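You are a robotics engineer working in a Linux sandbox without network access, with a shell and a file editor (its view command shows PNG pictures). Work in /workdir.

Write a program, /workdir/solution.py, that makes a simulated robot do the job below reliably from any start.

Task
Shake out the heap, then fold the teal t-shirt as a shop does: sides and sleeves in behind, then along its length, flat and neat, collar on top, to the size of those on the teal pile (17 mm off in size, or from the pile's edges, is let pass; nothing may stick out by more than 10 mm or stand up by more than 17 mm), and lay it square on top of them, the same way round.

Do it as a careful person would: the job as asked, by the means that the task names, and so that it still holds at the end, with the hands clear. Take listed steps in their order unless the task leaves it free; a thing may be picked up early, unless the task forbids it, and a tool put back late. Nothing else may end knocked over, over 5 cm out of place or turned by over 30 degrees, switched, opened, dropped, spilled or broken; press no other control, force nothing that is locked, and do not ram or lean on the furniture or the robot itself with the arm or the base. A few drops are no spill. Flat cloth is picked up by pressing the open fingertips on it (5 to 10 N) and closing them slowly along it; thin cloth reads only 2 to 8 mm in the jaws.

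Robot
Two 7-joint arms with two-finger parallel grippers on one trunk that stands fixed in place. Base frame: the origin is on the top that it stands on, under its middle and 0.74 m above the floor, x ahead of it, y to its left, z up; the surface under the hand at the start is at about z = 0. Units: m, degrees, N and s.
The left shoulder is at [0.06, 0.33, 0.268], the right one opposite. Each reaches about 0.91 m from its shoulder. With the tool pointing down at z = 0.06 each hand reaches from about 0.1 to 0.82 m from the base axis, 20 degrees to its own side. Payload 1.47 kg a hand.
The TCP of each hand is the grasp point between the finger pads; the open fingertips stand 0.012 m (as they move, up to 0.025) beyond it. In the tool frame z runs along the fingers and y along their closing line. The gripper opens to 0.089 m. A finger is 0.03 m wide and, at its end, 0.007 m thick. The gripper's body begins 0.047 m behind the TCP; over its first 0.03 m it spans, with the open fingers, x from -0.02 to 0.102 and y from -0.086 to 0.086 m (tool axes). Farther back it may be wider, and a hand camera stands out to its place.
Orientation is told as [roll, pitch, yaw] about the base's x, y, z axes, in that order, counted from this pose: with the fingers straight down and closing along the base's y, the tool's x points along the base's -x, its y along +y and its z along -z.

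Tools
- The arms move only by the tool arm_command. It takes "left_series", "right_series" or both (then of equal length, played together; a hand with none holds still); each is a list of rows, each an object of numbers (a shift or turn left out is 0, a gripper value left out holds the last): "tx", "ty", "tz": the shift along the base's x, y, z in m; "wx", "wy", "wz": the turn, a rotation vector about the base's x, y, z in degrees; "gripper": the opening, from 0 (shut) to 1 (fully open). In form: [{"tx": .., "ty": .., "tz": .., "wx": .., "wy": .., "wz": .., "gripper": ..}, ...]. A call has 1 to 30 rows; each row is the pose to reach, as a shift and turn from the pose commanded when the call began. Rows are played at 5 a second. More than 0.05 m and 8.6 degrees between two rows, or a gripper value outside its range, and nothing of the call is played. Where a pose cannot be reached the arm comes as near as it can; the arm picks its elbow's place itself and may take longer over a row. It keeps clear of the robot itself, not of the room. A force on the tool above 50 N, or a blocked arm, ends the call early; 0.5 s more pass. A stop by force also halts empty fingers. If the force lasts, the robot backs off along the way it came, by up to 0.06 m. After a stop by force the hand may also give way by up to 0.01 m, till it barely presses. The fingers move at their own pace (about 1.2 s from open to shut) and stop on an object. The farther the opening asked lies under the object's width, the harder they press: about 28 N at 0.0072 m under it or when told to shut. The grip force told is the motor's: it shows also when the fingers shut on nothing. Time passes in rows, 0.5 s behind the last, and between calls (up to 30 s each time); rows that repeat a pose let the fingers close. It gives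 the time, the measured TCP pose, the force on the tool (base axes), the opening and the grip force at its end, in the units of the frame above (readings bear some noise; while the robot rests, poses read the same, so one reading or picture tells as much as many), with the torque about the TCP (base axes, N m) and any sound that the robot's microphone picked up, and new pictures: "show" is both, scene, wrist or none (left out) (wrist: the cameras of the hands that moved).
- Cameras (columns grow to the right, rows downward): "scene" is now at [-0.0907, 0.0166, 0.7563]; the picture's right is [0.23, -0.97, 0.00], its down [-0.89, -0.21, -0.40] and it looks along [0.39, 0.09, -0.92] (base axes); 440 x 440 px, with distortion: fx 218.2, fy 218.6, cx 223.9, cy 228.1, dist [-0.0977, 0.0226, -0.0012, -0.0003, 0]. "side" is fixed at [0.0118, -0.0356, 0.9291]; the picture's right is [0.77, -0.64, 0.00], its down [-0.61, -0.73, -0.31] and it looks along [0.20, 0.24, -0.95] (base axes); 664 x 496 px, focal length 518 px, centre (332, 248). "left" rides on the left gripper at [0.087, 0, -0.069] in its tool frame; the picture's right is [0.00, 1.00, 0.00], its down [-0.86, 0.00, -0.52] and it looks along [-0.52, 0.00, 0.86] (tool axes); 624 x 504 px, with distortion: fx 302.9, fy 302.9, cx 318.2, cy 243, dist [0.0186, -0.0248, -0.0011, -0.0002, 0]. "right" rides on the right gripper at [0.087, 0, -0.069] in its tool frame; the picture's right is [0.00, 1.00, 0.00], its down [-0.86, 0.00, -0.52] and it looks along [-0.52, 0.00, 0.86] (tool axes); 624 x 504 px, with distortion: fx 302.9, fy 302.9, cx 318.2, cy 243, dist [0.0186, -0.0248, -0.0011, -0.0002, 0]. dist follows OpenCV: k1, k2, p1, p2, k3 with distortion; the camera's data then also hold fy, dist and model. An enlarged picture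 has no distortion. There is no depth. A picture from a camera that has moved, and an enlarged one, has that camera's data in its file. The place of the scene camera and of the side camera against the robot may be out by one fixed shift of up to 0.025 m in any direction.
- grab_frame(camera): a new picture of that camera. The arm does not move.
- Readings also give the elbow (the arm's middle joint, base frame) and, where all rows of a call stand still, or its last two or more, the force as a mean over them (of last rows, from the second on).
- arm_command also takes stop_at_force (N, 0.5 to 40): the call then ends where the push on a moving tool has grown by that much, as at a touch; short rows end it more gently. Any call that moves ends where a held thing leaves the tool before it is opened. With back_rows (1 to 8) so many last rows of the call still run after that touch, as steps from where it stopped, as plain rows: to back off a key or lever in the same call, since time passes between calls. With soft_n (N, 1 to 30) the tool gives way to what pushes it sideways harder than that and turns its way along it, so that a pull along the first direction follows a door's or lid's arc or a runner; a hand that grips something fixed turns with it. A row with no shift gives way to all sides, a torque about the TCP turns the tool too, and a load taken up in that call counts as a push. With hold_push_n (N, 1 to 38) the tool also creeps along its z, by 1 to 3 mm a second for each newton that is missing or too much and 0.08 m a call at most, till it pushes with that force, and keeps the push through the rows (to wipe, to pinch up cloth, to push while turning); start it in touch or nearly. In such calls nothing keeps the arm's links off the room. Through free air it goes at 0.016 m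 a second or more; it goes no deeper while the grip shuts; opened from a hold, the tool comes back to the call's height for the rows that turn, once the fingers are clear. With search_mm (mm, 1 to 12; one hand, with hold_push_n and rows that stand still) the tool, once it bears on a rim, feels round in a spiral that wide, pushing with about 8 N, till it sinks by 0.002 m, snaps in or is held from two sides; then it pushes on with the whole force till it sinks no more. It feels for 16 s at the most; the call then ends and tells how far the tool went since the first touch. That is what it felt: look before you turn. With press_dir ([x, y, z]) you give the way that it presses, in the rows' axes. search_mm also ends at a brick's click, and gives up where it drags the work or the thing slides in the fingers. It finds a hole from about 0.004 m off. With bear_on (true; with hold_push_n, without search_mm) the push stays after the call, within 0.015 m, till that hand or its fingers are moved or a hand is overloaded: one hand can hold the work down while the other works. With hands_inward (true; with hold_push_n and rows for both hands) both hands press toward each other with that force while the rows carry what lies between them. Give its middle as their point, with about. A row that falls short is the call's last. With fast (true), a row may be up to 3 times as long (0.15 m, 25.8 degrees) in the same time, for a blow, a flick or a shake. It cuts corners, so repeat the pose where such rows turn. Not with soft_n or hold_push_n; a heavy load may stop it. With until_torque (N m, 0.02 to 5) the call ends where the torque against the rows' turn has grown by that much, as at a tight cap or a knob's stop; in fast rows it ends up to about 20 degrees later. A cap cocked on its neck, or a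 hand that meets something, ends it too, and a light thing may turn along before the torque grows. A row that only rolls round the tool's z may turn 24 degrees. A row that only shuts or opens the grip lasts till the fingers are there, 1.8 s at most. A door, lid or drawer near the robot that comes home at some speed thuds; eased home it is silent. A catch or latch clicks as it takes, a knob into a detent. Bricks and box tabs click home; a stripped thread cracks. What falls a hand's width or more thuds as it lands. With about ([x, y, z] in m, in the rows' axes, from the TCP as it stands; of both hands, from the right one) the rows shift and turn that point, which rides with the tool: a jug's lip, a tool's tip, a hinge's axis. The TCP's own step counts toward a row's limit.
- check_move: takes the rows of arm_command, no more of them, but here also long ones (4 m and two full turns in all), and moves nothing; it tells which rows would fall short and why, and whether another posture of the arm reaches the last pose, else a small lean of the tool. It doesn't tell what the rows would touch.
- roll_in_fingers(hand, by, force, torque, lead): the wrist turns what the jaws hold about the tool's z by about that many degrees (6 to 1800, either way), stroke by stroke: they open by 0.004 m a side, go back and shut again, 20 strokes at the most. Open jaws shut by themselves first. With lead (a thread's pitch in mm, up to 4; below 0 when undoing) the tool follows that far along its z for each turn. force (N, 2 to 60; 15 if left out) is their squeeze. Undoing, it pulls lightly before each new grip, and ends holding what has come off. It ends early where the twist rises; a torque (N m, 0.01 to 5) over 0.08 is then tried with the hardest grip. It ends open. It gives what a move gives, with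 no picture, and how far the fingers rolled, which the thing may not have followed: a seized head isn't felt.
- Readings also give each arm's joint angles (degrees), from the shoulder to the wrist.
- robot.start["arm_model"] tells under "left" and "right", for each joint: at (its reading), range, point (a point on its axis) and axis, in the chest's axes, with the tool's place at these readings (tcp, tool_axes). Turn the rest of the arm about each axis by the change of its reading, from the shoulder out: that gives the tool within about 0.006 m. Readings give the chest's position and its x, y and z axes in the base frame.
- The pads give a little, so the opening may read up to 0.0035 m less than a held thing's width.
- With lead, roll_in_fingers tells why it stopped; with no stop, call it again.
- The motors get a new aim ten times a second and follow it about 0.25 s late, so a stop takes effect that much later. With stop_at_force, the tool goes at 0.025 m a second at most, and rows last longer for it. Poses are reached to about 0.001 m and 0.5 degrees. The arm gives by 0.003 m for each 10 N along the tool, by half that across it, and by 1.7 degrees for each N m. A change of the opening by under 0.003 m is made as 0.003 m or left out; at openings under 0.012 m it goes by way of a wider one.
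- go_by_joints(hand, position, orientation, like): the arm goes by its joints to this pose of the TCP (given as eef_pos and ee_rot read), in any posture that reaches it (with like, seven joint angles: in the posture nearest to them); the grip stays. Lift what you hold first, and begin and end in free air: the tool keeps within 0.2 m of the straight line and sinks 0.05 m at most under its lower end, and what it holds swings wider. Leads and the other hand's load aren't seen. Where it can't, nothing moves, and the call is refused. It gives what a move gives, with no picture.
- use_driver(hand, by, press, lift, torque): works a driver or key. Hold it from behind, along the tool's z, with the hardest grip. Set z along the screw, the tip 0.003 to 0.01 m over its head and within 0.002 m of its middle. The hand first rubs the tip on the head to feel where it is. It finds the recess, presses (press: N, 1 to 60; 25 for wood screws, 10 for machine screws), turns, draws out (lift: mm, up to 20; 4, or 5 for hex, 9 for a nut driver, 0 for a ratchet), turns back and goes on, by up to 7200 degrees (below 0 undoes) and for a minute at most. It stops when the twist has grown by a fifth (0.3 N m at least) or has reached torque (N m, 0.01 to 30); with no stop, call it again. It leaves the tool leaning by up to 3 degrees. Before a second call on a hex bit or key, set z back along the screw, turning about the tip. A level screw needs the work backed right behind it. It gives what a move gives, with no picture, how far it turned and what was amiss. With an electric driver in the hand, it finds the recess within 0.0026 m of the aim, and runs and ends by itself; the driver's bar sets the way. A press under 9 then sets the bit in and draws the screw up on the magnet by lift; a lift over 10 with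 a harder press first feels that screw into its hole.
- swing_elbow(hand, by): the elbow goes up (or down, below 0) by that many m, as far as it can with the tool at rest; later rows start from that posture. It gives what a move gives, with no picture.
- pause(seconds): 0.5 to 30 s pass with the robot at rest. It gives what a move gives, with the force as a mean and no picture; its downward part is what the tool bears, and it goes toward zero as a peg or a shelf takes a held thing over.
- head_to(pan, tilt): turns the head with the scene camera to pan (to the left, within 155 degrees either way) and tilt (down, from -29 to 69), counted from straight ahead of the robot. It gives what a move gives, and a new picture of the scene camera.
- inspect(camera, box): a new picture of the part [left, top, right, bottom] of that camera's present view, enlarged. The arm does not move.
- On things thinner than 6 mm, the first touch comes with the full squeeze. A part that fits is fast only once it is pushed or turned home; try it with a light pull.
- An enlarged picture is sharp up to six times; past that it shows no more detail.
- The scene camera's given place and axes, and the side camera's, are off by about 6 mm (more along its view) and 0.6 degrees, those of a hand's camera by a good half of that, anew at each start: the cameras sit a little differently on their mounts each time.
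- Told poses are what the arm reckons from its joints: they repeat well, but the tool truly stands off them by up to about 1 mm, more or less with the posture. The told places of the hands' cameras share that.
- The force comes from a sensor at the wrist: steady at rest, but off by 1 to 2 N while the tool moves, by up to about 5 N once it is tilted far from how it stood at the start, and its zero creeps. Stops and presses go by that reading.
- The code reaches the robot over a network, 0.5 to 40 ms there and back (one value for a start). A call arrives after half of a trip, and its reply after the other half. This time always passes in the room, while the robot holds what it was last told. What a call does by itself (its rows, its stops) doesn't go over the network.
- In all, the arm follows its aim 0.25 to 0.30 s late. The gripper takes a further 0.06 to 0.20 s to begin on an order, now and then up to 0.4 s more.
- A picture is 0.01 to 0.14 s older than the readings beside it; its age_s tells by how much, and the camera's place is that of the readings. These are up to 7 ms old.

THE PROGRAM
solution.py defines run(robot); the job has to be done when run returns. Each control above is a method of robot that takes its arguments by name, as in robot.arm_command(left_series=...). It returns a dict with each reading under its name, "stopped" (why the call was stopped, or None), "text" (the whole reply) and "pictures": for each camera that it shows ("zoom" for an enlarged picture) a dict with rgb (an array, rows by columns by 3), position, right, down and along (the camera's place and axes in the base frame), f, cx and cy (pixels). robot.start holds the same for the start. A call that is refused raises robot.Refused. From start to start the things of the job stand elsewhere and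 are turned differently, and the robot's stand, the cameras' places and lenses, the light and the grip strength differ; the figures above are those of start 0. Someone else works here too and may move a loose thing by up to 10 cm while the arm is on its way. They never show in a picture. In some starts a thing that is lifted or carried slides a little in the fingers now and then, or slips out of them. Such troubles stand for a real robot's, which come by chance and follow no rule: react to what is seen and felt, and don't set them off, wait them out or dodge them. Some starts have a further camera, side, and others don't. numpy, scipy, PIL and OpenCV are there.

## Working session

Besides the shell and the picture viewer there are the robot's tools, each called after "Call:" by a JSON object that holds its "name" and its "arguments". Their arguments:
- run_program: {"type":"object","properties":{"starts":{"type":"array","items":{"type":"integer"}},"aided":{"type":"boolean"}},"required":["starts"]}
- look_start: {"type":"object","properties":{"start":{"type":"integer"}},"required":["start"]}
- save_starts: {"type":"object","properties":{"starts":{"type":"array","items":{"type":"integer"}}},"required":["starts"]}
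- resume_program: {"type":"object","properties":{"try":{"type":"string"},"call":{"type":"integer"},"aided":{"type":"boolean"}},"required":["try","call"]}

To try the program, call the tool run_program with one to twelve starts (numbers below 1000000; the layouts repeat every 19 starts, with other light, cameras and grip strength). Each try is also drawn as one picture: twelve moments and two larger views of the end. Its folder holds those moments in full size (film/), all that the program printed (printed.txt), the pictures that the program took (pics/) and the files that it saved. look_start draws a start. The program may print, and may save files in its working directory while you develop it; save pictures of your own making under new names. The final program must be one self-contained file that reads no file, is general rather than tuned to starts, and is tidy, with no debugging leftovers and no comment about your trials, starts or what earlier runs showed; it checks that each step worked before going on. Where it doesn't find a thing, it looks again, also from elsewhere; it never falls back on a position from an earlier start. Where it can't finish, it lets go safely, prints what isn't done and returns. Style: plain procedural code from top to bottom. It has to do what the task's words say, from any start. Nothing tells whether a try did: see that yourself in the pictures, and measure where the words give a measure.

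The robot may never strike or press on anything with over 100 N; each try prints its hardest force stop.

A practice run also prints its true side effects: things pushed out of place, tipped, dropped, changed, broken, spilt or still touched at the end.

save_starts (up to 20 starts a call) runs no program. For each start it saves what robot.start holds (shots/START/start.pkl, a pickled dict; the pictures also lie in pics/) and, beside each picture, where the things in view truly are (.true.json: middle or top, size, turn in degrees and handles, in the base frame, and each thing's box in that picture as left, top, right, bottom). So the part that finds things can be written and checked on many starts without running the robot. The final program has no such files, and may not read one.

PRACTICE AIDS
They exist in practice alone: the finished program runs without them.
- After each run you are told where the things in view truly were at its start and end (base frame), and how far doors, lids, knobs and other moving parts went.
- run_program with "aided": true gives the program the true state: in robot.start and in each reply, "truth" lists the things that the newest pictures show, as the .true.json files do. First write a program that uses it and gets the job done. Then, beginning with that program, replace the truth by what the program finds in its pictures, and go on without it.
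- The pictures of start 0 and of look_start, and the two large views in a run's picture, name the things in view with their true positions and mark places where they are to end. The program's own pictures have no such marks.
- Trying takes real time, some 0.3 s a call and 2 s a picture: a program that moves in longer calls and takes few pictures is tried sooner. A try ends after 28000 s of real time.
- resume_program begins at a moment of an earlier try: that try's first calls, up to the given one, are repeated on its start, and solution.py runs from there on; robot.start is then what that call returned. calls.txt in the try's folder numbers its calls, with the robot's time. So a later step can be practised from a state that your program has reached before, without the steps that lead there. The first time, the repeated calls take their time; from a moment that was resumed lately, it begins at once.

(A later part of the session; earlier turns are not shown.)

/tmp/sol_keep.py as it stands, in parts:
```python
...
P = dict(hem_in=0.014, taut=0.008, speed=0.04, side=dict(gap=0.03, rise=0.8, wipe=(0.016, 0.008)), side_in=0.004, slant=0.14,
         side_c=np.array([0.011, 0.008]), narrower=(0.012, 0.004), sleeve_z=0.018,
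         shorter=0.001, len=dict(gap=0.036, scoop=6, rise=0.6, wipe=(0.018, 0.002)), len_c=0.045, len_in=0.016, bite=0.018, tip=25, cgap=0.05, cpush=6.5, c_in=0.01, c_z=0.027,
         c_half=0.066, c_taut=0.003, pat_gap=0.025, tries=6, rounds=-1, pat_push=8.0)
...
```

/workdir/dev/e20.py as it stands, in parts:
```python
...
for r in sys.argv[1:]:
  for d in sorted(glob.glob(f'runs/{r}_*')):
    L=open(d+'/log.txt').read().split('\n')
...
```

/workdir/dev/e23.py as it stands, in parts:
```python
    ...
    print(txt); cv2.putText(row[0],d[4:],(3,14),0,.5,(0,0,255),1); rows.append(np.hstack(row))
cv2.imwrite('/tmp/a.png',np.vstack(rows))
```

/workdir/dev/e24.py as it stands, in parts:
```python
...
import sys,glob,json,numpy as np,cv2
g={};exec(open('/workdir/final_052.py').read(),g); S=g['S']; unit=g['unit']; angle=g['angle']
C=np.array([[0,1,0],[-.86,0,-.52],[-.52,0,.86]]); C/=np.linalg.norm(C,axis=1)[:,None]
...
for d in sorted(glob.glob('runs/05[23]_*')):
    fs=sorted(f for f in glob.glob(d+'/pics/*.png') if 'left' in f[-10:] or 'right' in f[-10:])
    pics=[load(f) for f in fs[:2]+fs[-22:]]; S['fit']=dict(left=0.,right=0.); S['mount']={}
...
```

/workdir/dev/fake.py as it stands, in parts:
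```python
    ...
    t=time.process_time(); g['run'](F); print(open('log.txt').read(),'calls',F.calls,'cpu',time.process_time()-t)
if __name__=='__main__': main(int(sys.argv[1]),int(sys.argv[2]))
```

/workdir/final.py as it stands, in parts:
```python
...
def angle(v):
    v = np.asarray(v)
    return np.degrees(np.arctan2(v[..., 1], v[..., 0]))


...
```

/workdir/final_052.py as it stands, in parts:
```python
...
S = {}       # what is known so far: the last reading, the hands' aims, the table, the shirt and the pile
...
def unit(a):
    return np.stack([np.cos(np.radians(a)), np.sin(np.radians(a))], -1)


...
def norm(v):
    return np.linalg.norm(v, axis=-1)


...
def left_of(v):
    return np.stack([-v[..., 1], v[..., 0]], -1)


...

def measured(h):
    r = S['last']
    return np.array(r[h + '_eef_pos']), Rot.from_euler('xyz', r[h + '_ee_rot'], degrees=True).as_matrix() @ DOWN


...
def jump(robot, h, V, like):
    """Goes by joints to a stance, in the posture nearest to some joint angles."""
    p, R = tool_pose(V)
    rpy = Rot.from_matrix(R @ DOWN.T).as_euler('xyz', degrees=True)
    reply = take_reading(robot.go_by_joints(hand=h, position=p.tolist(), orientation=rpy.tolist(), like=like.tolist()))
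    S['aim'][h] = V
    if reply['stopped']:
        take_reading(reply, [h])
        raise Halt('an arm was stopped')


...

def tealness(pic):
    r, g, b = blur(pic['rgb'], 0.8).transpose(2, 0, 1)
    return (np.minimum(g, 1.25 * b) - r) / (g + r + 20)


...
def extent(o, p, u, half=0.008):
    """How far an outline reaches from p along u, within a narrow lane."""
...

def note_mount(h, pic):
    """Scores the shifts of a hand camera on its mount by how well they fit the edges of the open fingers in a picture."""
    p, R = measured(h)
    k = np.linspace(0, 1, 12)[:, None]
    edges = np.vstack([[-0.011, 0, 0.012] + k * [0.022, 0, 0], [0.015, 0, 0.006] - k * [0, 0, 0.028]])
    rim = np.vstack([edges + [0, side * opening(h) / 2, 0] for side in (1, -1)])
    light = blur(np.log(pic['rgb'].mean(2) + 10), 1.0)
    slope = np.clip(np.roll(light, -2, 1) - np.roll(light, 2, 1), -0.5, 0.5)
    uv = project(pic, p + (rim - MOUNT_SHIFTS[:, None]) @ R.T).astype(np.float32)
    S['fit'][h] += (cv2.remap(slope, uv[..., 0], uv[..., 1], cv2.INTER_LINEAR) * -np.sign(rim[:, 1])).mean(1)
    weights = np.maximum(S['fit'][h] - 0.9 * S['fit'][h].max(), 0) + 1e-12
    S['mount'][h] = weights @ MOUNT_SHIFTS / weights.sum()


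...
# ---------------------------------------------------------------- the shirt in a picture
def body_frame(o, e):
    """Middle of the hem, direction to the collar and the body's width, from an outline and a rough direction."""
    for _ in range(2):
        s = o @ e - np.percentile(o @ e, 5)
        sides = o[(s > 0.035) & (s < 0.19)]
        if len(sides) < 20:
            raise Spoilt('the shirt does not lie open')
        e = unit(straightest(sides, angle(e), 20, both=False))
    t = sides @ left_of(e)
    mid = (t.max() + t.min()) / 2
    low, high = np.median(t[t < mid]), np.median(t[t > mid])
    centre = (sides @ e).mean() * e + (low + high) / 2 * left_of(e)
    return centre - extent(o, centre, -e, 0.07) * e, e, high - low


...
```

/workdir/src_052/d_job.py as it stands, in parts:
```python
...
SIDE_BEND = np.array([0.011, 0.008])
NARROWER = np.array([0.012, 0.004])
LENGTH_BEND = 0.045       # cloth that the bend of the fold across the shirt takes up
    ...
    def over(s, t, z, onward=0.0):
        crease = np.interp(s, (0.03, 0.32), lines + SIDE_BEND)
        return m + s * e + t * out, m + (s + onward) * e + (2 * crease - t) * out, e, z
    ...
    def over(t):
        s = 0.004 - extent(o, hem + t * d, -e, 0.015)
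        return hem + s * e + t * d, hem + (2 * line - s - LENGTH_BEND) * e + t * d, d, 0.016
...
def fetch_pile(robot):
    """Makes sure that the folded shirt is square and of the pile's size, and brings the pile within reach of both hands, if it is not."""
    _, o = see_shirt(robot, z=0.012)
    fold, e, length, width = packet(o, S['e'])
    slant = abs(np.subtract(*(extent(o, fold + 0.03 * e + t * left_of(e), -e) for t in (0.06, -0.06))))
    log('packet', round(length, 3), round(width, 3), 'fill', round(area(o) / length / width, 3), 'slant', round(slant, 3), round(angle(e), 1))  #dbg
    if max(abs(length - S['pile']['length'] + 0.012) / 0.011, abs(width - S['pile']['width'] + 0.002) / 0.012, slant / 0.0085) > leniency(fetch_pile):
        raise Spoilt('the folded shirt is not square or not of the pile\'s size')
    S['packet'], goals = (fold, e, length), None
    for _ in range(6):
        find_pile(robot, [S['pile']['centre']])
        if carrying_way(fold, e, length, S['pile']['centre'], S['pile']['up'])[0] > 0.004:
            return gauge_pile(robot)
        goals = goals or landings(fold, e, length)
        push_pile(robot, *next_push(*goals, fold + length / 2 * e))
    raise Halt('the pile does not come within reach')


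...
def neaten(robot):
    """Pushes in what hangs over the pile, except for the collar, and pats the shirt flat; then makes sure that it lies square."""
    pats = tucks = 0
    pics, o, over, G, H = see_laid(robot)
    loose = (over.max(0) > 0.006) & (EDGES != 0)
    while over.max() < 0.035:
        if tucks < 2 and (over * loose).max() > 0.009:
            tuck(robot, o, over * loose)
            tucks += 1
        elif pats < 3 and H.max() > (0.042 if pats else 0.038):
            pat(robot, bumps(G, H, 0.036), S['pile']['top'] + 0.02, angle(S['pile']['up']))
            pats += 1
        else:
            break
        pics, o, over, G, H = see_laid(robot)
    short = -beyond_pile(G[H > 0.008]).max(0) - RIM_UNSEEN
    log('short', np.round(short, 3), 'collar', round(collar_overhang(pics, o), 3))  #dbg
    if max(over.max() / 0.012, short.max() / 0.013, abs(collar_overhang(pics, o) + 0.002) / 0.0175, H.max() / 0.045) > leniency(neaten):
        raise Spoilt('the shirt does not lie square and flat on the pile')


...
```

```bash
cd /workdir; cat > dev/e25.py <<'EOF'
# side-fold geometry of the last attempt of each run
import sys,glob,json,numpy as np,cv2
from multiprocessing import Pool
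g={};exec(open('/workdir/final_052.py').read(),g); S=g['S']; unit=g['unit']; angle=g['angle']; left_of=g['left_of']; extent=g['extent']
C=np.array([[0,1,0],[-.86,0,-.52],[-.52,0,.86]]); C/=np.linalg.norm(C,axis=1)[:,None]
def toolpose(p):
    R=np.array([p['right'],p['down'],p['along']]).T@C; return p['position']-R@[.087,0,-.069],R
def load(f):
    p=json.load(open(f[:-4]+'.json')); p={k:np.array(v) if isinstance(v,list) else v for k,v in p.items()}; p['rgb']=cv2.imread(f)[...,::-1].copy(); p['h']='left' if 'left' in f else 'right'; p['n']=f.split('/')[-1][:-4]; return p
def outline(p,z):
    c=p['position'][:2]+p['along'][:2]*p['position'][2]/-p['along'][2]
    G=g['grid'](c,.45,.002); os_=g['patches'](g['opened'](g['sample'](p,g['tealness'](p),G,z)>.06,3),G); return min(os_,key=lambda o:np.linalg.norm(g['middle'](o)-c)) if os_ else None
def one(d):
    k=int(d.split('start')[1]); e0=-16 if k%19 in (1,2,4,7,8) else 180
    fs=sorted(f for f in glob.glob(d+'/pics/*.png') if 'left' in f[-10:] or 'right' in f[-10:]); P=[load(f) for f in fs[:2]+fs[-28:]]
    S['fit']=dict(left=0.,right=0.); S['mount']={}
    for p in P:
        g['measured']=lambda h:toolpose(p); g['opening']=lambda h:.0888; g['note_mount'](p['h'],p)
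    for p in P: p['position']=p['position']+toolpose(p)[1]@S['mount'][p['h']]
    got={}
    for p in P[::-1][:-2]:
        o=outline(p,.005)
        if o is None: continue
        a=g['area'](o); L=max(cv2.minAreaRect(o.astype('f4'))[1])
        if 'strip' not in got:
            if .06<a<.09 and L>.38: got['strip']=(p,o)
            elif a<.06 and not g['printed'](p,o,.01): got['packet']=(p,outline(p,.012))
        elif 'first' not in got:
            if .09<a<.122: got['first']=(p,o)
        elif a>.122: got['open']=(p,o); break
    if len(got)<4: return d,None,None
    o=got['open'][1]; m,e,w=g['body_frame'](o,unit(e0)); dd=left_of(e)
    neck=np.mean([o[np.argmax(o@e-(side*(o-m)@dd<0))] for side in (1,-1)],0); e=g['normed'](.3*e+.7*g['normed'](neck-m)); dd=left_of(e)
    ex=lambda n,s:'%3d/%3d'%(1000*extent(got[n][1],m+s*e,dd),1000*extent(got[n][1],m+s*e,-dd))
    fold,ee,L,W=g['packet'](got['packet'][1],e)
    txt=f"{d[5:8]} {k:4d} open {ex('open',.03)} first {ex('first',.03)} {ex('first',.3)} strip {ex('strip',.03)} {ex('strip',.2)} {ex('strip',.3)} packet {ex('packet',.24)} {ex('packet',.36)} {1000*L:.0f}x{1000*W:.0f}"
    ims=[]
    for n,s,z in (('strip',.07,.006),('packet',.34,.012)):
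        Q=g['grid']([0,0],.125,.001); im=g['sample'](got[n][0],got[n][0]['rgb'],Q@np.array([e,dd])+m+s*e,z)[...,::-1].astype('u1'); im=np.clip(im*(150/im[100:150,100:150,1].mean()),0,255).astype('u1')[:,30:230].copy(); ims.append(im)
    cv2.putText(ims[0],str(k),(3,14),0,.5,(0,0,255),1)
    return d,txt,np.hstack(ims)
if __name__=='__main__':
    R=Pool(4).map(one,sorted(sum([glob.glob(f'runs/{r}_*') for r in sys.argv[1:]],[]))); T=[]
    for d,txt,im in R:
        print(txt or d)
        if txt: T.append(im)
    T+=[T[0]*0]*(-len(T)%4); cv2.imwrite('/tmp/a.png',np.vstack([np.hstack(T[i:i+4]) for i in range(0,len(T),4)]))
EOF
time python3 dev/e25.py 052 053
```

```text
052 1000 open 158/159 first  94/149  84/201 strip  85/ 96  81/ 94  81/ 94 packet  81/ 92  79/ 92 214x179
052 1001 open 157/158 first  94/149  88/187 strip  84/ 89  81/ 96  81/ 96 packet  79/ 98  74/ 98 215x181
052 1002 open 158/155 first 102/144  98/165 strip  93/ 90  93/ 89  91/ 82 packet  95/ 86  95/ 78 210x186
052 1003 open 156/159 first  91/150  90/195 strip  82/ 90  86/ 89  86/ 85 packet  85/ 89  87/ 81 215x179
052 1004 open 158/159 first  86/153  82/187 strip  78/ 99  79/ 94  78/ 91 packet  79/ 94  79/ 88 230x177
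052 1005 open 156/155 first  91/147  85/178 strip  82/ 92  82/ 87  79/ 84 packet  79/ 92  75/ 90 213x176
052 1006 open 161/158 first  88/149  84/195 strip  83/ 98  87/104  83/101 packet  84/102  80/ 99 214x192
052 1007 open 156/155 first  94/153  93/208 strip  91/ 93  99/ 90  97/ 90 packet  93/ 96  90/ 95 216x192
052 1008 open 160/160 first  72/141  85/182 strip  67/106  80/ 91  75/ 84 packet  76/ 87  87/ 81 221x174
052 1009 open 159/157 first  93/154  82/192 strip  90/ 89  87/ 92  86/ 90 packet  85/ 98  80/102 222x188
052 1010 open 162/161 first  91/152  92/184 strip  78/101  84/ 95  84/ 93 packet  81/ 94  81/ 91 216x180
052 1011 open 154/160 first  52/140  85/183 strip  42/111  81/ 95  83/ 91 packet  82/102  82/ 89 222x189
runs/053_start1012
053 1013 open 159/162 first  86/153  90/197 strip  77/ 97  85/ 95  84/ 95 packet  81/100  76/ 95 217x184
053 1014 open 157/155 first  88/151  89/193 strip  79/ 89  87/ 94  85/ 93 packet  86/ 94  81/ 92 214x186
053 1015 open 158/157 first  91/150  83/196 strip  78/ 99  80/ 94  78/ 90 packet  86/ 94  85/ 88 217x183
053 1016 open 157/161 first  86/155  85/218 strip  79/100  83/ 98  84/ 97 packet  81/102  85/ 97 221x186
053 1017 open 157/156 first  92/151  93/176 strip  87/ 93  89/ 99  86/ 97 packet  86/ 97  81/ 93 214x190
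053 1018 open 156/157 first  93/148  83/203 strip  87/ 92  84/ 97  81/ 98 packet  80/ 98  74/ 99 213x184
053 1022 open 159/159 first  99/152  89/207 strip  90/ 97  88/ 95  85/ 94 packet  85/ 98  88/ 99 226x191
runs/053_start1026
053 1030 open 157/150 first 104/144 100/229 strip  91/ 90  97/ 86  96/ 87 packet  96/ 90  91/ 89 219x193
real	0m23.544s
user	0m36.512s
sys	0m9.377s
```

View /tmp/a.png

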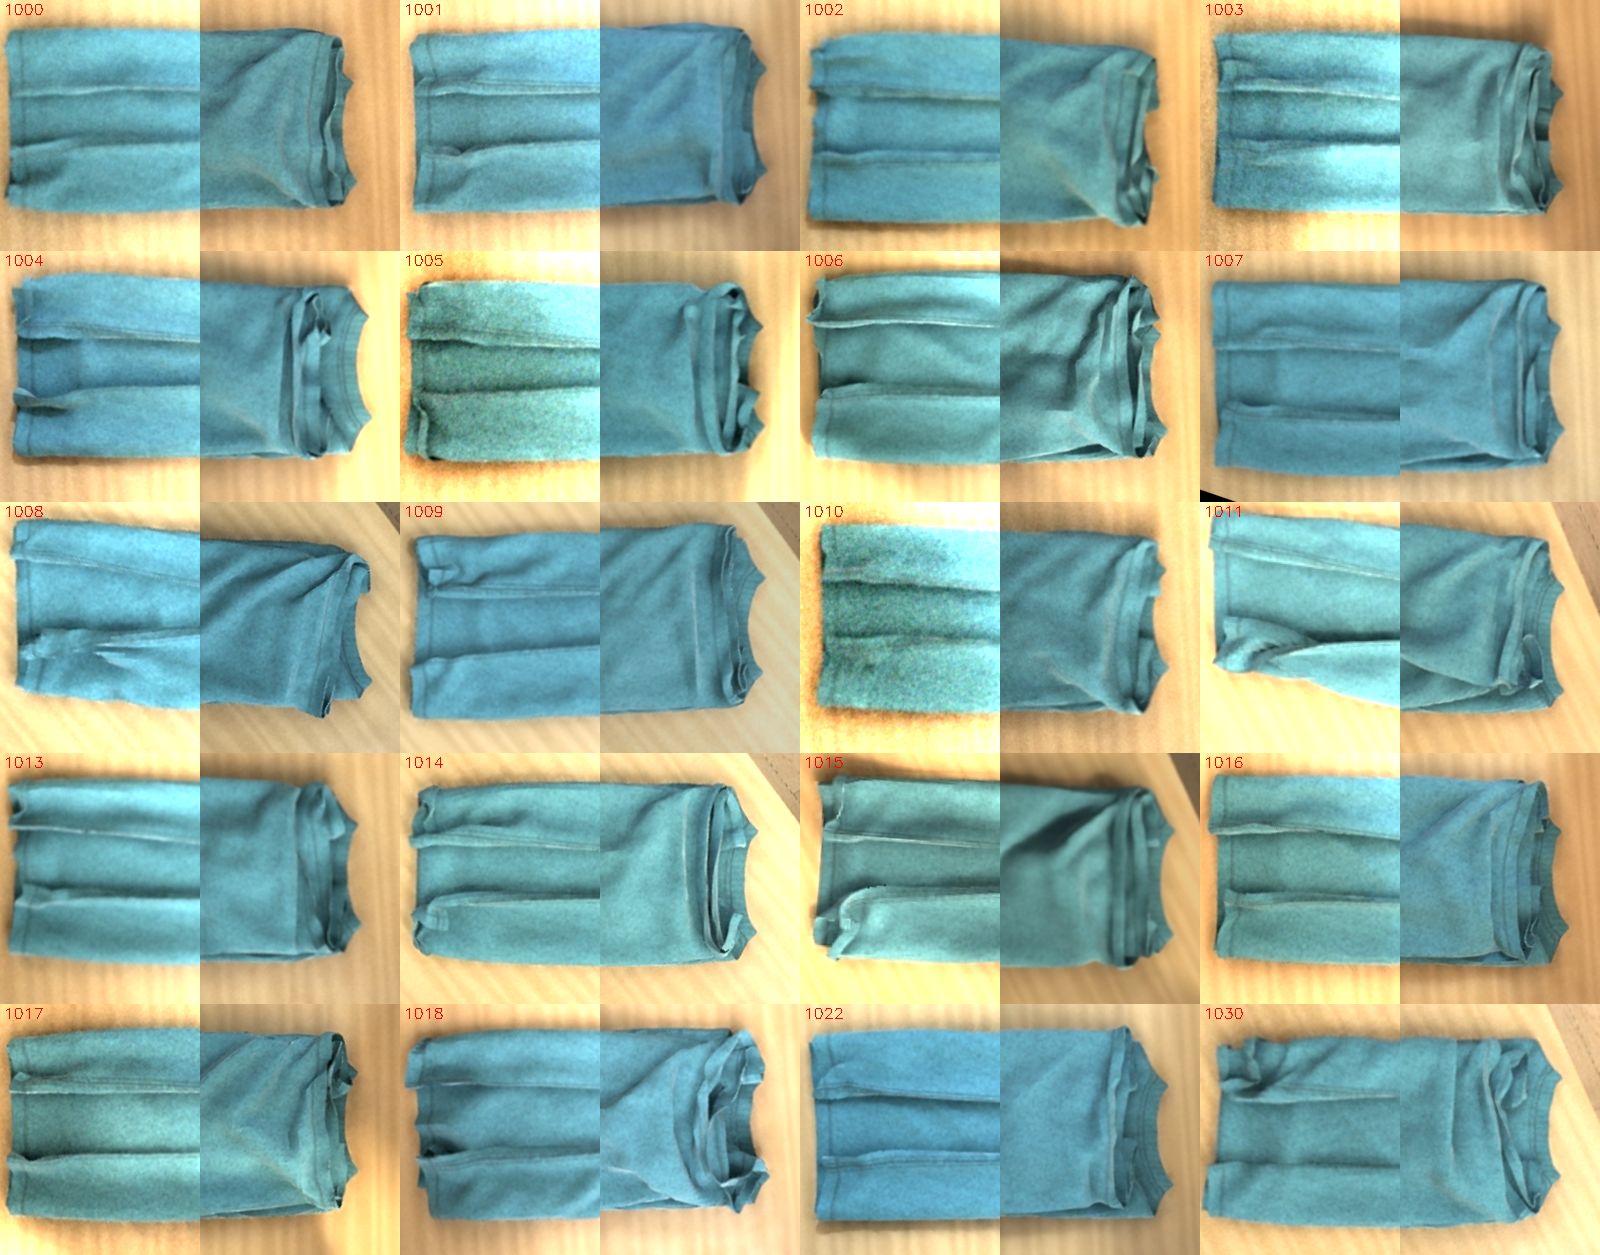

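```bash
cd /workdir; python3 - <<'EOF'
s=open('dev/e25.py').read()
s=s.replace("    ims=[]\n","""    o=outline(got['strip'][0],.006); e2=min(unit(angle(e)+np.arange(-15.,15.1,.25)),key=lambda u:np.ptp(o@left_of(u))); d2,c=left_of(e2),g['middle'](o)
    back,top=extent(o,c,-e2,.07),((o-c)@e2).max(); places=c+np.outer([.02-back,-.08,0,top-.14,top-.1,top-.06],e2)
    sides=np.array([[extent(o,p,s*d2) for s in (1,-1)] for p in places]); cen=sides@[.5,-.5]; wd=sides.sum(1)
    OV={1000:(3,1),1001:(7,2),1002:(25,8),1003:(16,1),1004:(0,5),1005:(-2,-3),1006:(14,6),1007:(8,1),1008:(2,-6),1009:(6,10),1010:(10,10),1011:(6,4),1013:(7,0),1014:(5,2),1015:(14,0),1016:(17,4),1017:(16,8),1018:(25,8),1022:(12,8),1030:(7,8)}
    txt=f"{k} widths {np.round(1000*wd).astype(int)} centres-hem {np.round(1000*(cen-cen[0])[1:]).astype(int)} turn {angle(e2)-angle(e):.1f} packet {1000*L:.0f}x{1000*W:.0f} over {OV.get(k)}"
    ims=[]
""")
open('dev/e26.py','w').write(s)
EOF
python3 dev/e26.py 052 053
```

```text
1000 widths [176 182 176 176 175 178] centres-hem [2 2 3 2 0] turn -0.5 packet 214x179 over (3, 1)
1001 widths [174 180 178 176 178 176] centres-hem [-2 -2  0 -3 -3] turn 359.0 packet 215x181 over (7, 2)
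1002 widths [178 186 182 176 172 168] centres-hem [-2 -5 -2 -3 -5] turn 0.8 packet 210x186 over (25, 8)
1003 widths [172 176 176 172 170 168] centres-hem [-1 -1 -1 -1 -2] turn 1.2 packet 215x179 over (16, 1)
1004 widths [176 178 173 168 170 169] centres-hem [-1  0  0  0 -1] turn 0.5 packet 230x177 over (0, 5)
1005 widths [172 174 170 166 164 162] centres-hem [-3 -3 -5 -8 -9] turn 1.8 packet 213x176 over (-2, -3)
1006 widths [178 192 190 183 184 186] centres-hem [ 0  0  2  0 -1] turn 359.5 packet 214x192 over (14, 6)
1007 widths [182 191 188 186 188 190] centres-hem [7 7 9 7 4] turn -0.5 packet 216x192 over (8, 1)
1008 widths [172 176 172 162 159 155] centres-hem [ 3  3 -2 -6 -9] turn 4.0 packet 221x174 over (2, -6)
1009 widths [181 183 180 175 177 175] centres-hem [0 2 5 4 5] turn -1.2 packet 222x188 over (6, 10)
1010 widths [177 181 180 176 178 176] centres-hem [2 2 1 0 0] turn 1.2 packet 216x180 over (10, 10)
1011 widths [156 171 176 175 176 176] centres-hem [ 9 17 15 12 10] turn 3.5 packet 222x189 over (6, 4)
runs/053_start1012
1013 widths [172 182 180 178 180 174] centres-hem [3 3 3 1 2] turn 0.7 packet 217x184 over (7, 0)
1014 widths [164 180 181 176 179 177] centres-hem [2 2 3 2 0] turn 0.2 packet 214x186 over (5, 2)
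1015 widths [179 180 174 168 170 169] centres-hem [ 1  0 -1 -2 -4] turn 1.5 packet 217x183 over (14, 0)
1016 widths [178 184 182 180 182 186] centres-hem [3 4 4 5 3] turn 0.2 packet 221x186 over (17, 4)
1017 widths [176 190 188 184 183 176] centres-hem [-3 -5 -5 -7 -8] turn 1.0 packet 214x190 over (16, 8)
1018 widths [177 186 182 179 180 180] centres-hem [-2 -1 -1  0 -1] turn -1.0 packet 213x184 over (25, 8)
1022 widths [186 188 183 178 184 184] centres-hem [-1  1  1  2  1] turn -0.8 packet 226x191 over (12, 8)
runs/053_start1026
1030 widths [169 187 184 183 183 181] centres-hem [-3 -1 -1 -3 -5] turn 0.5 packet 219x193 over (7, 8)
```

```bash
cd /workdir; cat /tmp/ed.py; python3 - <<'EOF'
exec(open('/tmp/ed.py').read())
import re
p='/workdir/src/d_job.py'; s=open(p).read()
def rep(a,b):
    global s
    assert s.count(a)==1,(a,s.count(a)); s=s.replace(a,b)
rep("NARROWER = np.array([0.012, 0.004])","NARROWER = np.array([0.023, 0.002])")
rep("abs(width - S['pile']['width'] + 0.002) / 0.012","abs(width - S['pile']['width'] + 0.003) / 0.013")
rep("if tucks < 2 and (over * loose).max() > 0.009:","if tucks < 3 and (over * loose).max() > 0.008:")
rep("elif pats < 3 and H.max()","elif pats < 4 and H.max()")
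rep("max(over.max() / 0.012, short.max()","max(over.max() / 0.011, short.max()")
open(p,'w').write(s)
EOF
sh mk.sh; timeout 280 python3 dev/fake.py 1 1 | tail -3 | cut -c1-150; timeout 280 python3 dev/fake.py 0 -1 | tail -3 | cut -c1-150; python3 mkfinal.py; diff solution.py final_052.py; cp solution.py final_054.py; cp -r src src_054
```

```text
import re
def sub(path, old, new, count=1):
    s=open(path).read()
    assert s.count(old)>=1, (path, old[:60])
    assert count!=1 or s.count(old)==1, ('many', old[:60])
    open(path,'w').write(s.replace(old,new))
def between(path, start, end, new):
    s=open(path).read()
    i=s.index(start); j=s.index(end,i) if end else len(s)
    open(path,'w').write(s[:i]+new+s[j:])
A,B,C,D='src/a_body.py','src/b_motion.py','src/c_see.py','src/d_job.py'
astray 0.0 [0. 0.] 0
end t 224.3 | l [0.377, 0.513, 0.225] F0.0 gap 0.089 q[-5, -25, -21, 141, -11, 57, 9] | r [0.425, -0.349, 0.225] F0.0 gap 0.089 q[23, -26, -24, 141, -
 calls 105 cpu 12.989156555
astray 0.01 [0.004 0.008] -2
end t 287.5 | l [0.377, 0.513, 0.225] F0.0 gap 0.089 q[-39, -24, 8, 141, 4, 57, -3] | r [0.425, -0.349, 0.225] F0.0 gap 0.089 q[15, -24, -16, 141, -8,
 calls 131 cpu 25.70779735
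unused top level: ['run']
undefined: ['cv2', 'Rot', 'itertools', 'np']
1932 lines; longest 162 9
1388c1388
< NARROWER = np.array([0.023, 0.002])
---
> NARROWER = np.array([0.012, 0.004])
1710c1710
<     if max(abs(length - S['pile']['length'] + 0.012) / 0.011, abs(width - S['pile']['width'] + 0.003) / 0.013, slant / 0.0085) > leniency(fetch_pile):
---
>     if max(abs(length - S['pile']['length'] + 0.012) / 0.011, abs(width - S['pile']['width'] + 0.002) / 0.012, slant / 0.0085) > leniency(fetch_pile):
1839c1839
<         if tucks < 3 and (over * loose).max() > 0.008:
---
>         if tucks < 2 and (over * loose).max() > 0.009:
1842c1842
<         elif pats < 4 and H.max() > (0.042 if pats else 0.038):
---
>         elif pats < 3 and H.max() > (0.042 if pats else 0.038):
1849c1849
<     if max(over.max() / 0.011, short.max() / 0.013, abs(collar_overhang(pics, o) + 0.002) / 0.0175, H.max() / 0.045) > leniency(neaten):
---
>     if max(over.max() / 0.012, short.max() / 0.013, abs(collar_overhang(pics, o) + 0.002) / 0.0175, H.max() / 0.045) > leniency(neaten):
```

Call:
{"name": "run_program", "arguments": {"starts": [1040,1041,1042,1043,1044,1045,1046,1047,1048,1049,1050,1051], "aided": false}}

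```text
start 1040: the program ran to its end; ended at 342 s after 163 calls; force stops 0; side effects: none; picture: runs/054_start1040/film.png
truly, at the start (base frame, m): teal t-shirt middle [0.151, 0.063, 0.032], its own corners (two of the hem, then the upper outer ends) [[0.155, -0.016, 0.001], [0.146, 0.056, 0.001], [0.249, 0.112, 0.001], [0.074, 0.008, 0.001]], the middle of its top edge [0.173, 0.147, 0.005], 20% lying open
truly, at the end (base frame, m): teal t-shirt middle [0.124, 0.563, 0.055], its own corners (two of the hem, then the upper outer ends) [[0.187, 0.627, 0.044], [0.223, 0.535, 0.045], [0.152, 0.531, 0.053], [0.151, 0.614, 0.059]], the middle of its top edge [0.24, 0.587, 0.043], 28% lying open; folded teal t-shirt middle [0.141, 0.559, 0.031], turned -82.0 degrees; folded teal t-shirt middle [0.149, 0.567, 0.01], turned -85.0 degrees; duster middle [0.281, 0.764, 0.018], its own corners [[0.375, 0.816, 0.005], [0.372, 0.729, 0.01], [0.19, 0.757, 0.001], [0.243, 0.85, 0.001]], 25% lying open

start 1041: the program ran to its end; ended at 328 s after 150 calls; force stops 0; side effects: none; picture: runs/054_start1041/film.png
truly, at the start (base frame, m): teal t-shirt middle [0.169, 0.057, 0.032], its own corners (two of the hem, then the upper outer ends) [[0.165, 0.136, 0.001], [0.174, 0.064, 0.001], [0.071, 0.008, 0.001], [0.246, 0.112, 0.001]], the middle of its top edge [0.147, -0.027, 0.005], 20% lying open; folded teal t-shirt middle [0.132, 0.504, 0.031], turned -84.0 degrees; folded teal t-shirt middle [0.144, 0.512, 0.01], turned -87.0 degrees
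truly, at the end (base frame, m): teal t-shirt middle [0.112, 0.509, 0.055], its own corners (two of the hem, then the upper outer ends) [[0.19, 0.559, 0.044], [0.173, 0.475, 0.044], [0.153, 0.445, 0.053], [0.12, 0.515, 0.063]], the middle of its top edge [0.237, 0.487, 0.043], 29% lying open; folded teal t-shirt middle [0.131, 0.505, 0.031], turned -101.0 degrees; folded teal t-shirt middle [0.136, 0.502, 0.01], turned -102.0 degrees; duster middle [0.281, 0.764, 0.018], its own corners [[0.375, 0.816, 0.005], [0.372, 0.729, 0.01], [0.19, 0.757, 0.001], [0.243, 0.85, 0.001]], 25% lying open
carry: an arm was stopped

start 1042: the program ran to its end; ended at 651 s after 300 calls; force stops 0; side effects: none; picture: runs/054_start1042/film.png
truly, at the start (base frame, m): teal t-shirt middle [0.151, 0.063, 0.032], its own corners (two of the hem, then the upper outer ends) [[0.155, -0.016, 0.001], [0.146, 0.056, 0.001], [0.249, 0.112, 0.001], [0.074, 0.008, 0.001]], the middle of its top edge [0.173, 0.147, 0.005], 20% lying open; folded teal t-shirt middle [0.104, 0.534, 0.031], turned -59.0 degrees; duster middle [0.281, 0.764, 0.018], its own corners [[0.375, 0.816, 0.005], [0.372, 0.729, 0.01], [0.19, 0.757, 0.001], [0.243, 0.85, 0.001]], 25% lying open
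truly, at the end (base frame, m): teal t-shirt middle [0.091, 0.555, 0.055], its own corners (two of the hem, then the upper outer ends) [[0.134, 0.623, 0.044], [0.173, 0.559, 0.043], [0.131, 0.537, 0.056], [0.076, 0.622, 0.056]], the middle of its top edge [0.19, 0.632, 0.043], 28% lying open; folded teal t-shirt middle [0.105, 0.562, 0.031], turned -54.0 degrees; duster middle [0.281, 0.764, 0.018], its own corners [[0.375, 0.816, 0.005], [0.372, 0.729, 0.01], [0.19, 0.757, 0.001], [0.243, 0.85, 0.001]], 25% lying open; folded teal t-shirt middle [0.107, 0.564, 0.01], turned -57.0 degrees
fetch_pile: the folded shirt is not square or not of the pile's size
spread: the cloth left a hand
check_open: the shirt does not lie open

start 1043: the program ran to its end; ended at 1083 s after 525 calls; force stops 0; side effects: none; picture: runs/054_start1043/film.png
truly, at the start (base frame, m): teal t-shirt middle [0.151, 0.063, 0.032], its own corners (two of the hem, then the upper outer ends) [[0.155, -0.016, 0.001], [0.146, 0.056, 0.001], [0.249, 0.112, 0.001], [0.074, 0.008, 0.001]], the middle of its top edge [0.173, 0.147, 0.005], 20% lying open; folded teal t-shirt middle [0.198, 0.565, 0.031], turned -88.0 degrees; folded teal t-shirt middle [0.208, 0.57, 0.01], turned -91.0 degrees
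truly, at the end (base frame, m): teal t-shirt middle [0.187, 0.569, 0.055], its own corners (two of the hem, then the upper outer ends) [[0.272, 0.628, 0.046], [0.265, 0.562, 0.048], [0.203, 0.534, 0.061], [0.201, 0.625, 0.06]], the middle of its top edge [0.301, 0.597, 0.043], 27% lying open; folded teal t-shirt middle [0.199, 0.56, 0.031], turned -81.0 degrees; folded teal t-shirt middle [0.206, 0.569, 0.01], turned -84.0 degrees; duster middle [0.281, 0.764, 0.018], its own corners [[0.375, 0.816, 0.005], [0.372, 0.729, 0.01], [0.19, 0.757, 0.001], [0.243, 0.85, 0.001]], 25% lying open
fetch_pile: the folded shirt is not square or not of the pile's size
check_open: the shirt does not lie open
neaten: the shirt does not lie square and flat on the pile
lay_by_hem: the hem does not lie open
lay_by_hem: the hem does not lie open

start 1044: the program ran to its end; ended at 340 s after 144 calls; force stops 0; side effects: none; picture: runs/054_start1044/film.png
truly, at the start (base frame, m): teal t-shirt middle [0.169, 0.057, 0.032], its own corners (two of the hem, then the upper outer ends) [[0.165, 0.136, 0.001], [0.174, 0.064, 0.001], [0.071, 0.008, 0.001], [0.246, 0.112, 0.001]], the middle of its top edge [0.147, -0.027, 0.005], 20% lying open; folded teal t-shirt middle [0.119, 0.527, 0.031], turned -118.0 degrees; folded teal t-shirt middle [0.128, 0.53, 0.01], turned -121.0 degrees
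truly, at the end (base frame, m): teal t-shirt middle [0.116, 0.544, 0.055], its own corners (two of the hem, then the upper outer ends) [[0.22, 0.55, 0.043], [0.154, 0.501, 0.049], [0.1, 0.491, 0.059], [0.155, 0.527, 0.056]], the middle of its top edge [0.205, 0.454, 0.043], 30% lying open; folded teal t-shirt middle [0.128, 0.535, 0.031], turned -128.0 degrees; folded teal t-shirt middle [0.128, 0.539, 0.01], turned -130.0 degrees; duster middle [0.281, 0.764, 0.018], its own corners [[0.375, 0.816, 0.005], [0.372, 0.729, 0.01], [0.19, 0.757, 0.001], [0.243, 0.85, 0.001]], 25% lying open
carry: an arm was stopped

start 1045: the program ran to its end; ended at 356 s after 169 calls; force stops 0; side effects: none; picture: runs/054_start1045/film.png
truly, at the start (base frame, m): teal t-shirt middle [0.169, 0.057, 0.032], its own corners (two of the hem, then the upper outer ends) [[0.165, 0.136, 0.001], [0.174, 0.064, 0.001], [0.071, 0.008, 0.001], [0.246, 0.112, 0.001]], the middle of its top edge [0.147, -0.027, 0.005], 20% lying open; folded teal t-shirt middle [0.129, 0.545, 0.031], turned -105.0 degrees
truly, at the end (base frame, m): teal t-shirt middle [0.11, 0.531, 0.055], its own corners (two of the hem, then the upper outer ends) [[0.185, 0.564, 0.045], [0.179, 0.506, 0.046], [0.156, 0.475, 0.047], [0.131, 0.559, 0.057]], the middle of its top edge [0.229, 0.503, 0.043], 28% lying open; folded teal t-shirt middle [0.128, 0.528, 0.031], turned -96.0 degrees; folded teal t-shirt middle [0.133, 0.523, 0.01], turned -98.0 degrees; duster middle [0.281, 0.764, 0.018], its own corners [[0.374, 0.816, 0.005], [0.371, 0.729, 0.01], [0.189, 0.758, 0.001], [0.242, 0.85, 0.001]], 25% lying open

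start 1046: the program ran to its end; ended at 255 s after 127 calls; force stops 0; side effects: none; picture: runs/054_start1046/film.png
truly, at the start (base frame, m): teal t-shirt middle [0.485, 0.274, 0.032], its own corners (two of the hem, then the upper outer ends) [[0.538, 0.333, 0.001], [0.493, 0.276, 0.001], [0.381, 0.309, 0.001], [0.578, 0.259, 0.001]], the middle of its top edge [0.41, 0.231, 0.005], 20% lying open; folded teal t-shirt middle [0.264, -0.012, 0.031], turned 64.0 degrees; folded teal t-shirt middle [0.25, -0.012, 0.01], turned 61.0 degrees
truly, at the end (base frame, m): teal t-shirt middle [0.272, -0.014, 0.055], its own corners (two of the hem, then the upper outer ends) [[0.157, -0.038, 0.043], [0.227, 0.034, 0.05], [0.293, 0.026, 0.061], [0.277, 0.035, 0.058]], the middle of its top edge [0.166, 0.048, 0.043], 28% lying open; folded teal t-shirt middle [0.264, -0.012, 0.031], turned 64.0 degrees; folded teal t-shirt middle [0.25, -0.012, 0.01], turned 61.0 degrees

start 1047: the program ran to its end; ended at 327 s after 153 calls; force stops 0; side effects: none; picture: runs/054_start1047/film.png
truly, at the start (base frame, m): teal t-shirt middle [0.476, 0.292, 0.032], its own corners (two of the hem, then the upper outer ends) [[0.424, 0.232, 0.001], [0.468, 0.29, 0.001], [0.581, 0.257, 0.001], [0.383, 0.307, 0.001]], the middle of its top edge [0.551, 0.335, 0.005], 20% lying open; folded teal t-shirt middle [0.222, -0.096, 0.031], turned 59.0 degrees; folded teal t-shirt middle [0.206, -0.097, 0.01], turned 57.0 degrees
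truly, at the end (base frame, m): teal t-shirt middle [0.233, -0.106, 0.054], its own corners (two of the hem, then the upper outer ends) [[0.142, -0.127, 0.044], [0.209, -0.065, 0.044], [0.217, -0.051, 0.043], [0.208, -0.12, 0.061]], the middle of its top edge [0.121, -0.035, 0.039], 30% lying open; folded teal t-shirt middle [0.222, -0.096, 0.031], turned 59.0 degrees; folded teal t-shirt middle [0.206, -0.097, 0.01], turned 57.0 degrees

start 1048: the program ran to its end; ended at 456 s after 209 calls; force stops 0; side effects: none; picture: runs/054_start1048/film.png
truly, at the start (base frame, m): teal t-shirt middle [0.151, 0.063, 0.032], its own corners (two of the hem, then the upper outer ends) [[0.155, -0.016, 0.001], [0.146, 0.056, 0.001], [0.249, 0.112, 0.001], [0.074, 0.008, 0.001]], the middle of its top edge [0.173, 0.147, 0.005], 20% lying open; folded teal t-shirt middle [0.089, 0.508, 0.031], turned -95.0 degrees; folded teal t-shirt middle [0.099, 0.507, 0.01], turned -97.0 degrees
truly, at the end (base frame, m): teal t-shirt middle [0.079, 0.51, 0.054], its own corners (two of the hem, then the upper outer ends) [[0.175, 0.561, 0.045], [0.157, 0.45, 0.046], [0.088, 0.467, 0.05], [0.103, 0.497, 0.046]], the middle of its top edge [0.196, 0.476, 0.042], 29% lying open; duster middle [0.281, 0.764, 0.018], its own corners [[0.375, 0.816, 0.005], [0.372, 0.729, 0.01], [0.19, 0.757, 0.001], [0.243, 0.85, 0.001]], 25% lying open; folded teal t-shirt middle [0.087, 0.502, 0.031], turned -101.0 degrees; folded teal t-shirt middle [0.094, 0.5, 0.01], turned -104.0 degrees

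start 1049: the program ran to its end; ended at 572 s after 259 calls; force stops 0; side effects: none; picture: runs/054_start1049/film.png
truly, at the start (base frame, m): teal t-shirt middle [0.476, 0.292, 0.032], its own corners (two of the hem, then the upper outer ends) [[0.424, 0.232, 0.001], [0.468, 0.29, 0.001], [0.581, 0.257, 0.001], [0.383, 0.307, 0.001]], the middle of its top edge [0.551, 0.335, 0.005], 20% lying open; folded teal t-shirt middle [0.273, -0.025, 0.031], turned 55.0 degrees; folded teal t-shirt middle [0.257, -0.026, 0.01], turned 52.0 degrees
truly, at the end (base frame, m): teal t-shirt middle [0.285, -0.037, 0.055], its own corners (two of the hem, then the upper outer ends) [[0.199, -0.01, 0.043], [0.251, 0.037, 0.044], [0.275, -0.026, 0.058], [0.241, -0.059, 0.05]], the middle of its top edge [0.188, 0.036, 0.043], 28% lying open; folded teal t-shirt middle [0.273, -0.025, 0.031], turned 55.0 degrees; folded teal t-shirt middle [0.257, -0.026, 0.01], turned 52.0 degrees
fetch_pile: the folded shirt is not square or not of the pile's size
check_open: the shirt does not lie open
check_open: the shirt does not lie open

start 1050: the program ran to its end; ended at 419 s after 187 calls; force stops 0; side effects: none; picture: runs/054_start1050/film.png
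truly, at the start (base frame, m): teal t-shirt middle [0.169, 0.057, 0.032], its own corners (two of the hem, then the upper outer ends) [[0.165, 0.136, 0.001], [0.174, 0.064, 0.001], [0.071, 0.008, 0.001], [0.246, 0.112, 0.001]], the middle of its top edge [0.147, -0.027, 0.005], 20% lying open
truly, at the end (base frame, m): teal t-shirt middle [0.03, 0.532, 0.054], its own corners (two of the hem, then the upper outer ends) [[0.118, 0.584, 0.049], [0.078, 0.46, 0.045], [0.051, 0.466, 0.056], [0.065, 0.588, 0.051]], the middle of its top edge [0.148, 0.49, 0.043], 30% lying open; duster middle [0.281, 0.764, 0.018], its own corners [[0.374, 0.816, 0.005], [0.371, 0.729, 0.01], [0.189, 0.758, 0.001], [0.242, 0.85, 0.001]], 25% lying open; folded teal t-shirt middle [0.048, 0.528, 0.031], turned -105.0 degrees; folded teal t-shirt middle [0.052, 0.528, 0.01], turned -106.0 degrees

start 1051: the program ran to its end; ended at 338 s after 164 calls; force stops 0; side effects: none; picture: runs/054_start1051/film.png
truly, at the start (base frame, m): teal t-shirt middle [0.169, 0.057, 0.032], its own corners (two of the hem, then the upper outer ends) [[0.165, 0.136, 0.001], [0.174, 0.064, 0.001], [0.071, 0.008, 0.001], [0.246, 0.112, 0.001]], the middle of its top edge [0.147, -0.027, 0.005], 20% lying open
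truly, at the end (base frame, m): teal t-shirt middle [0.073, 0.547, 0.055], its own corners (two of the hem, then the upper outer ends) [[0.159, 0.57, 0.044], [0.138, 0.503, 0.047], [0.083, 0.5, 0.058], [0.082, 0.57, 0.057]], the middle of its top edge [0.19, 0.512, 0.043], 29% lying open; duster middle [0.281, 0.764, 0.018], its own corners [[0.374, 0.816, 0.005], [0.371, 0.729, 0.01], [0.189, 0.758, 0.001], [0.242, 0.85, 0.001]], 25% lying open; folded teal t-shirt middle [0.094, 0.541, 0.031], turned -103.0 degrees; folded teal t-shirt middle [0.1, 0.539, 0.01], turned -105.0 degrees
```

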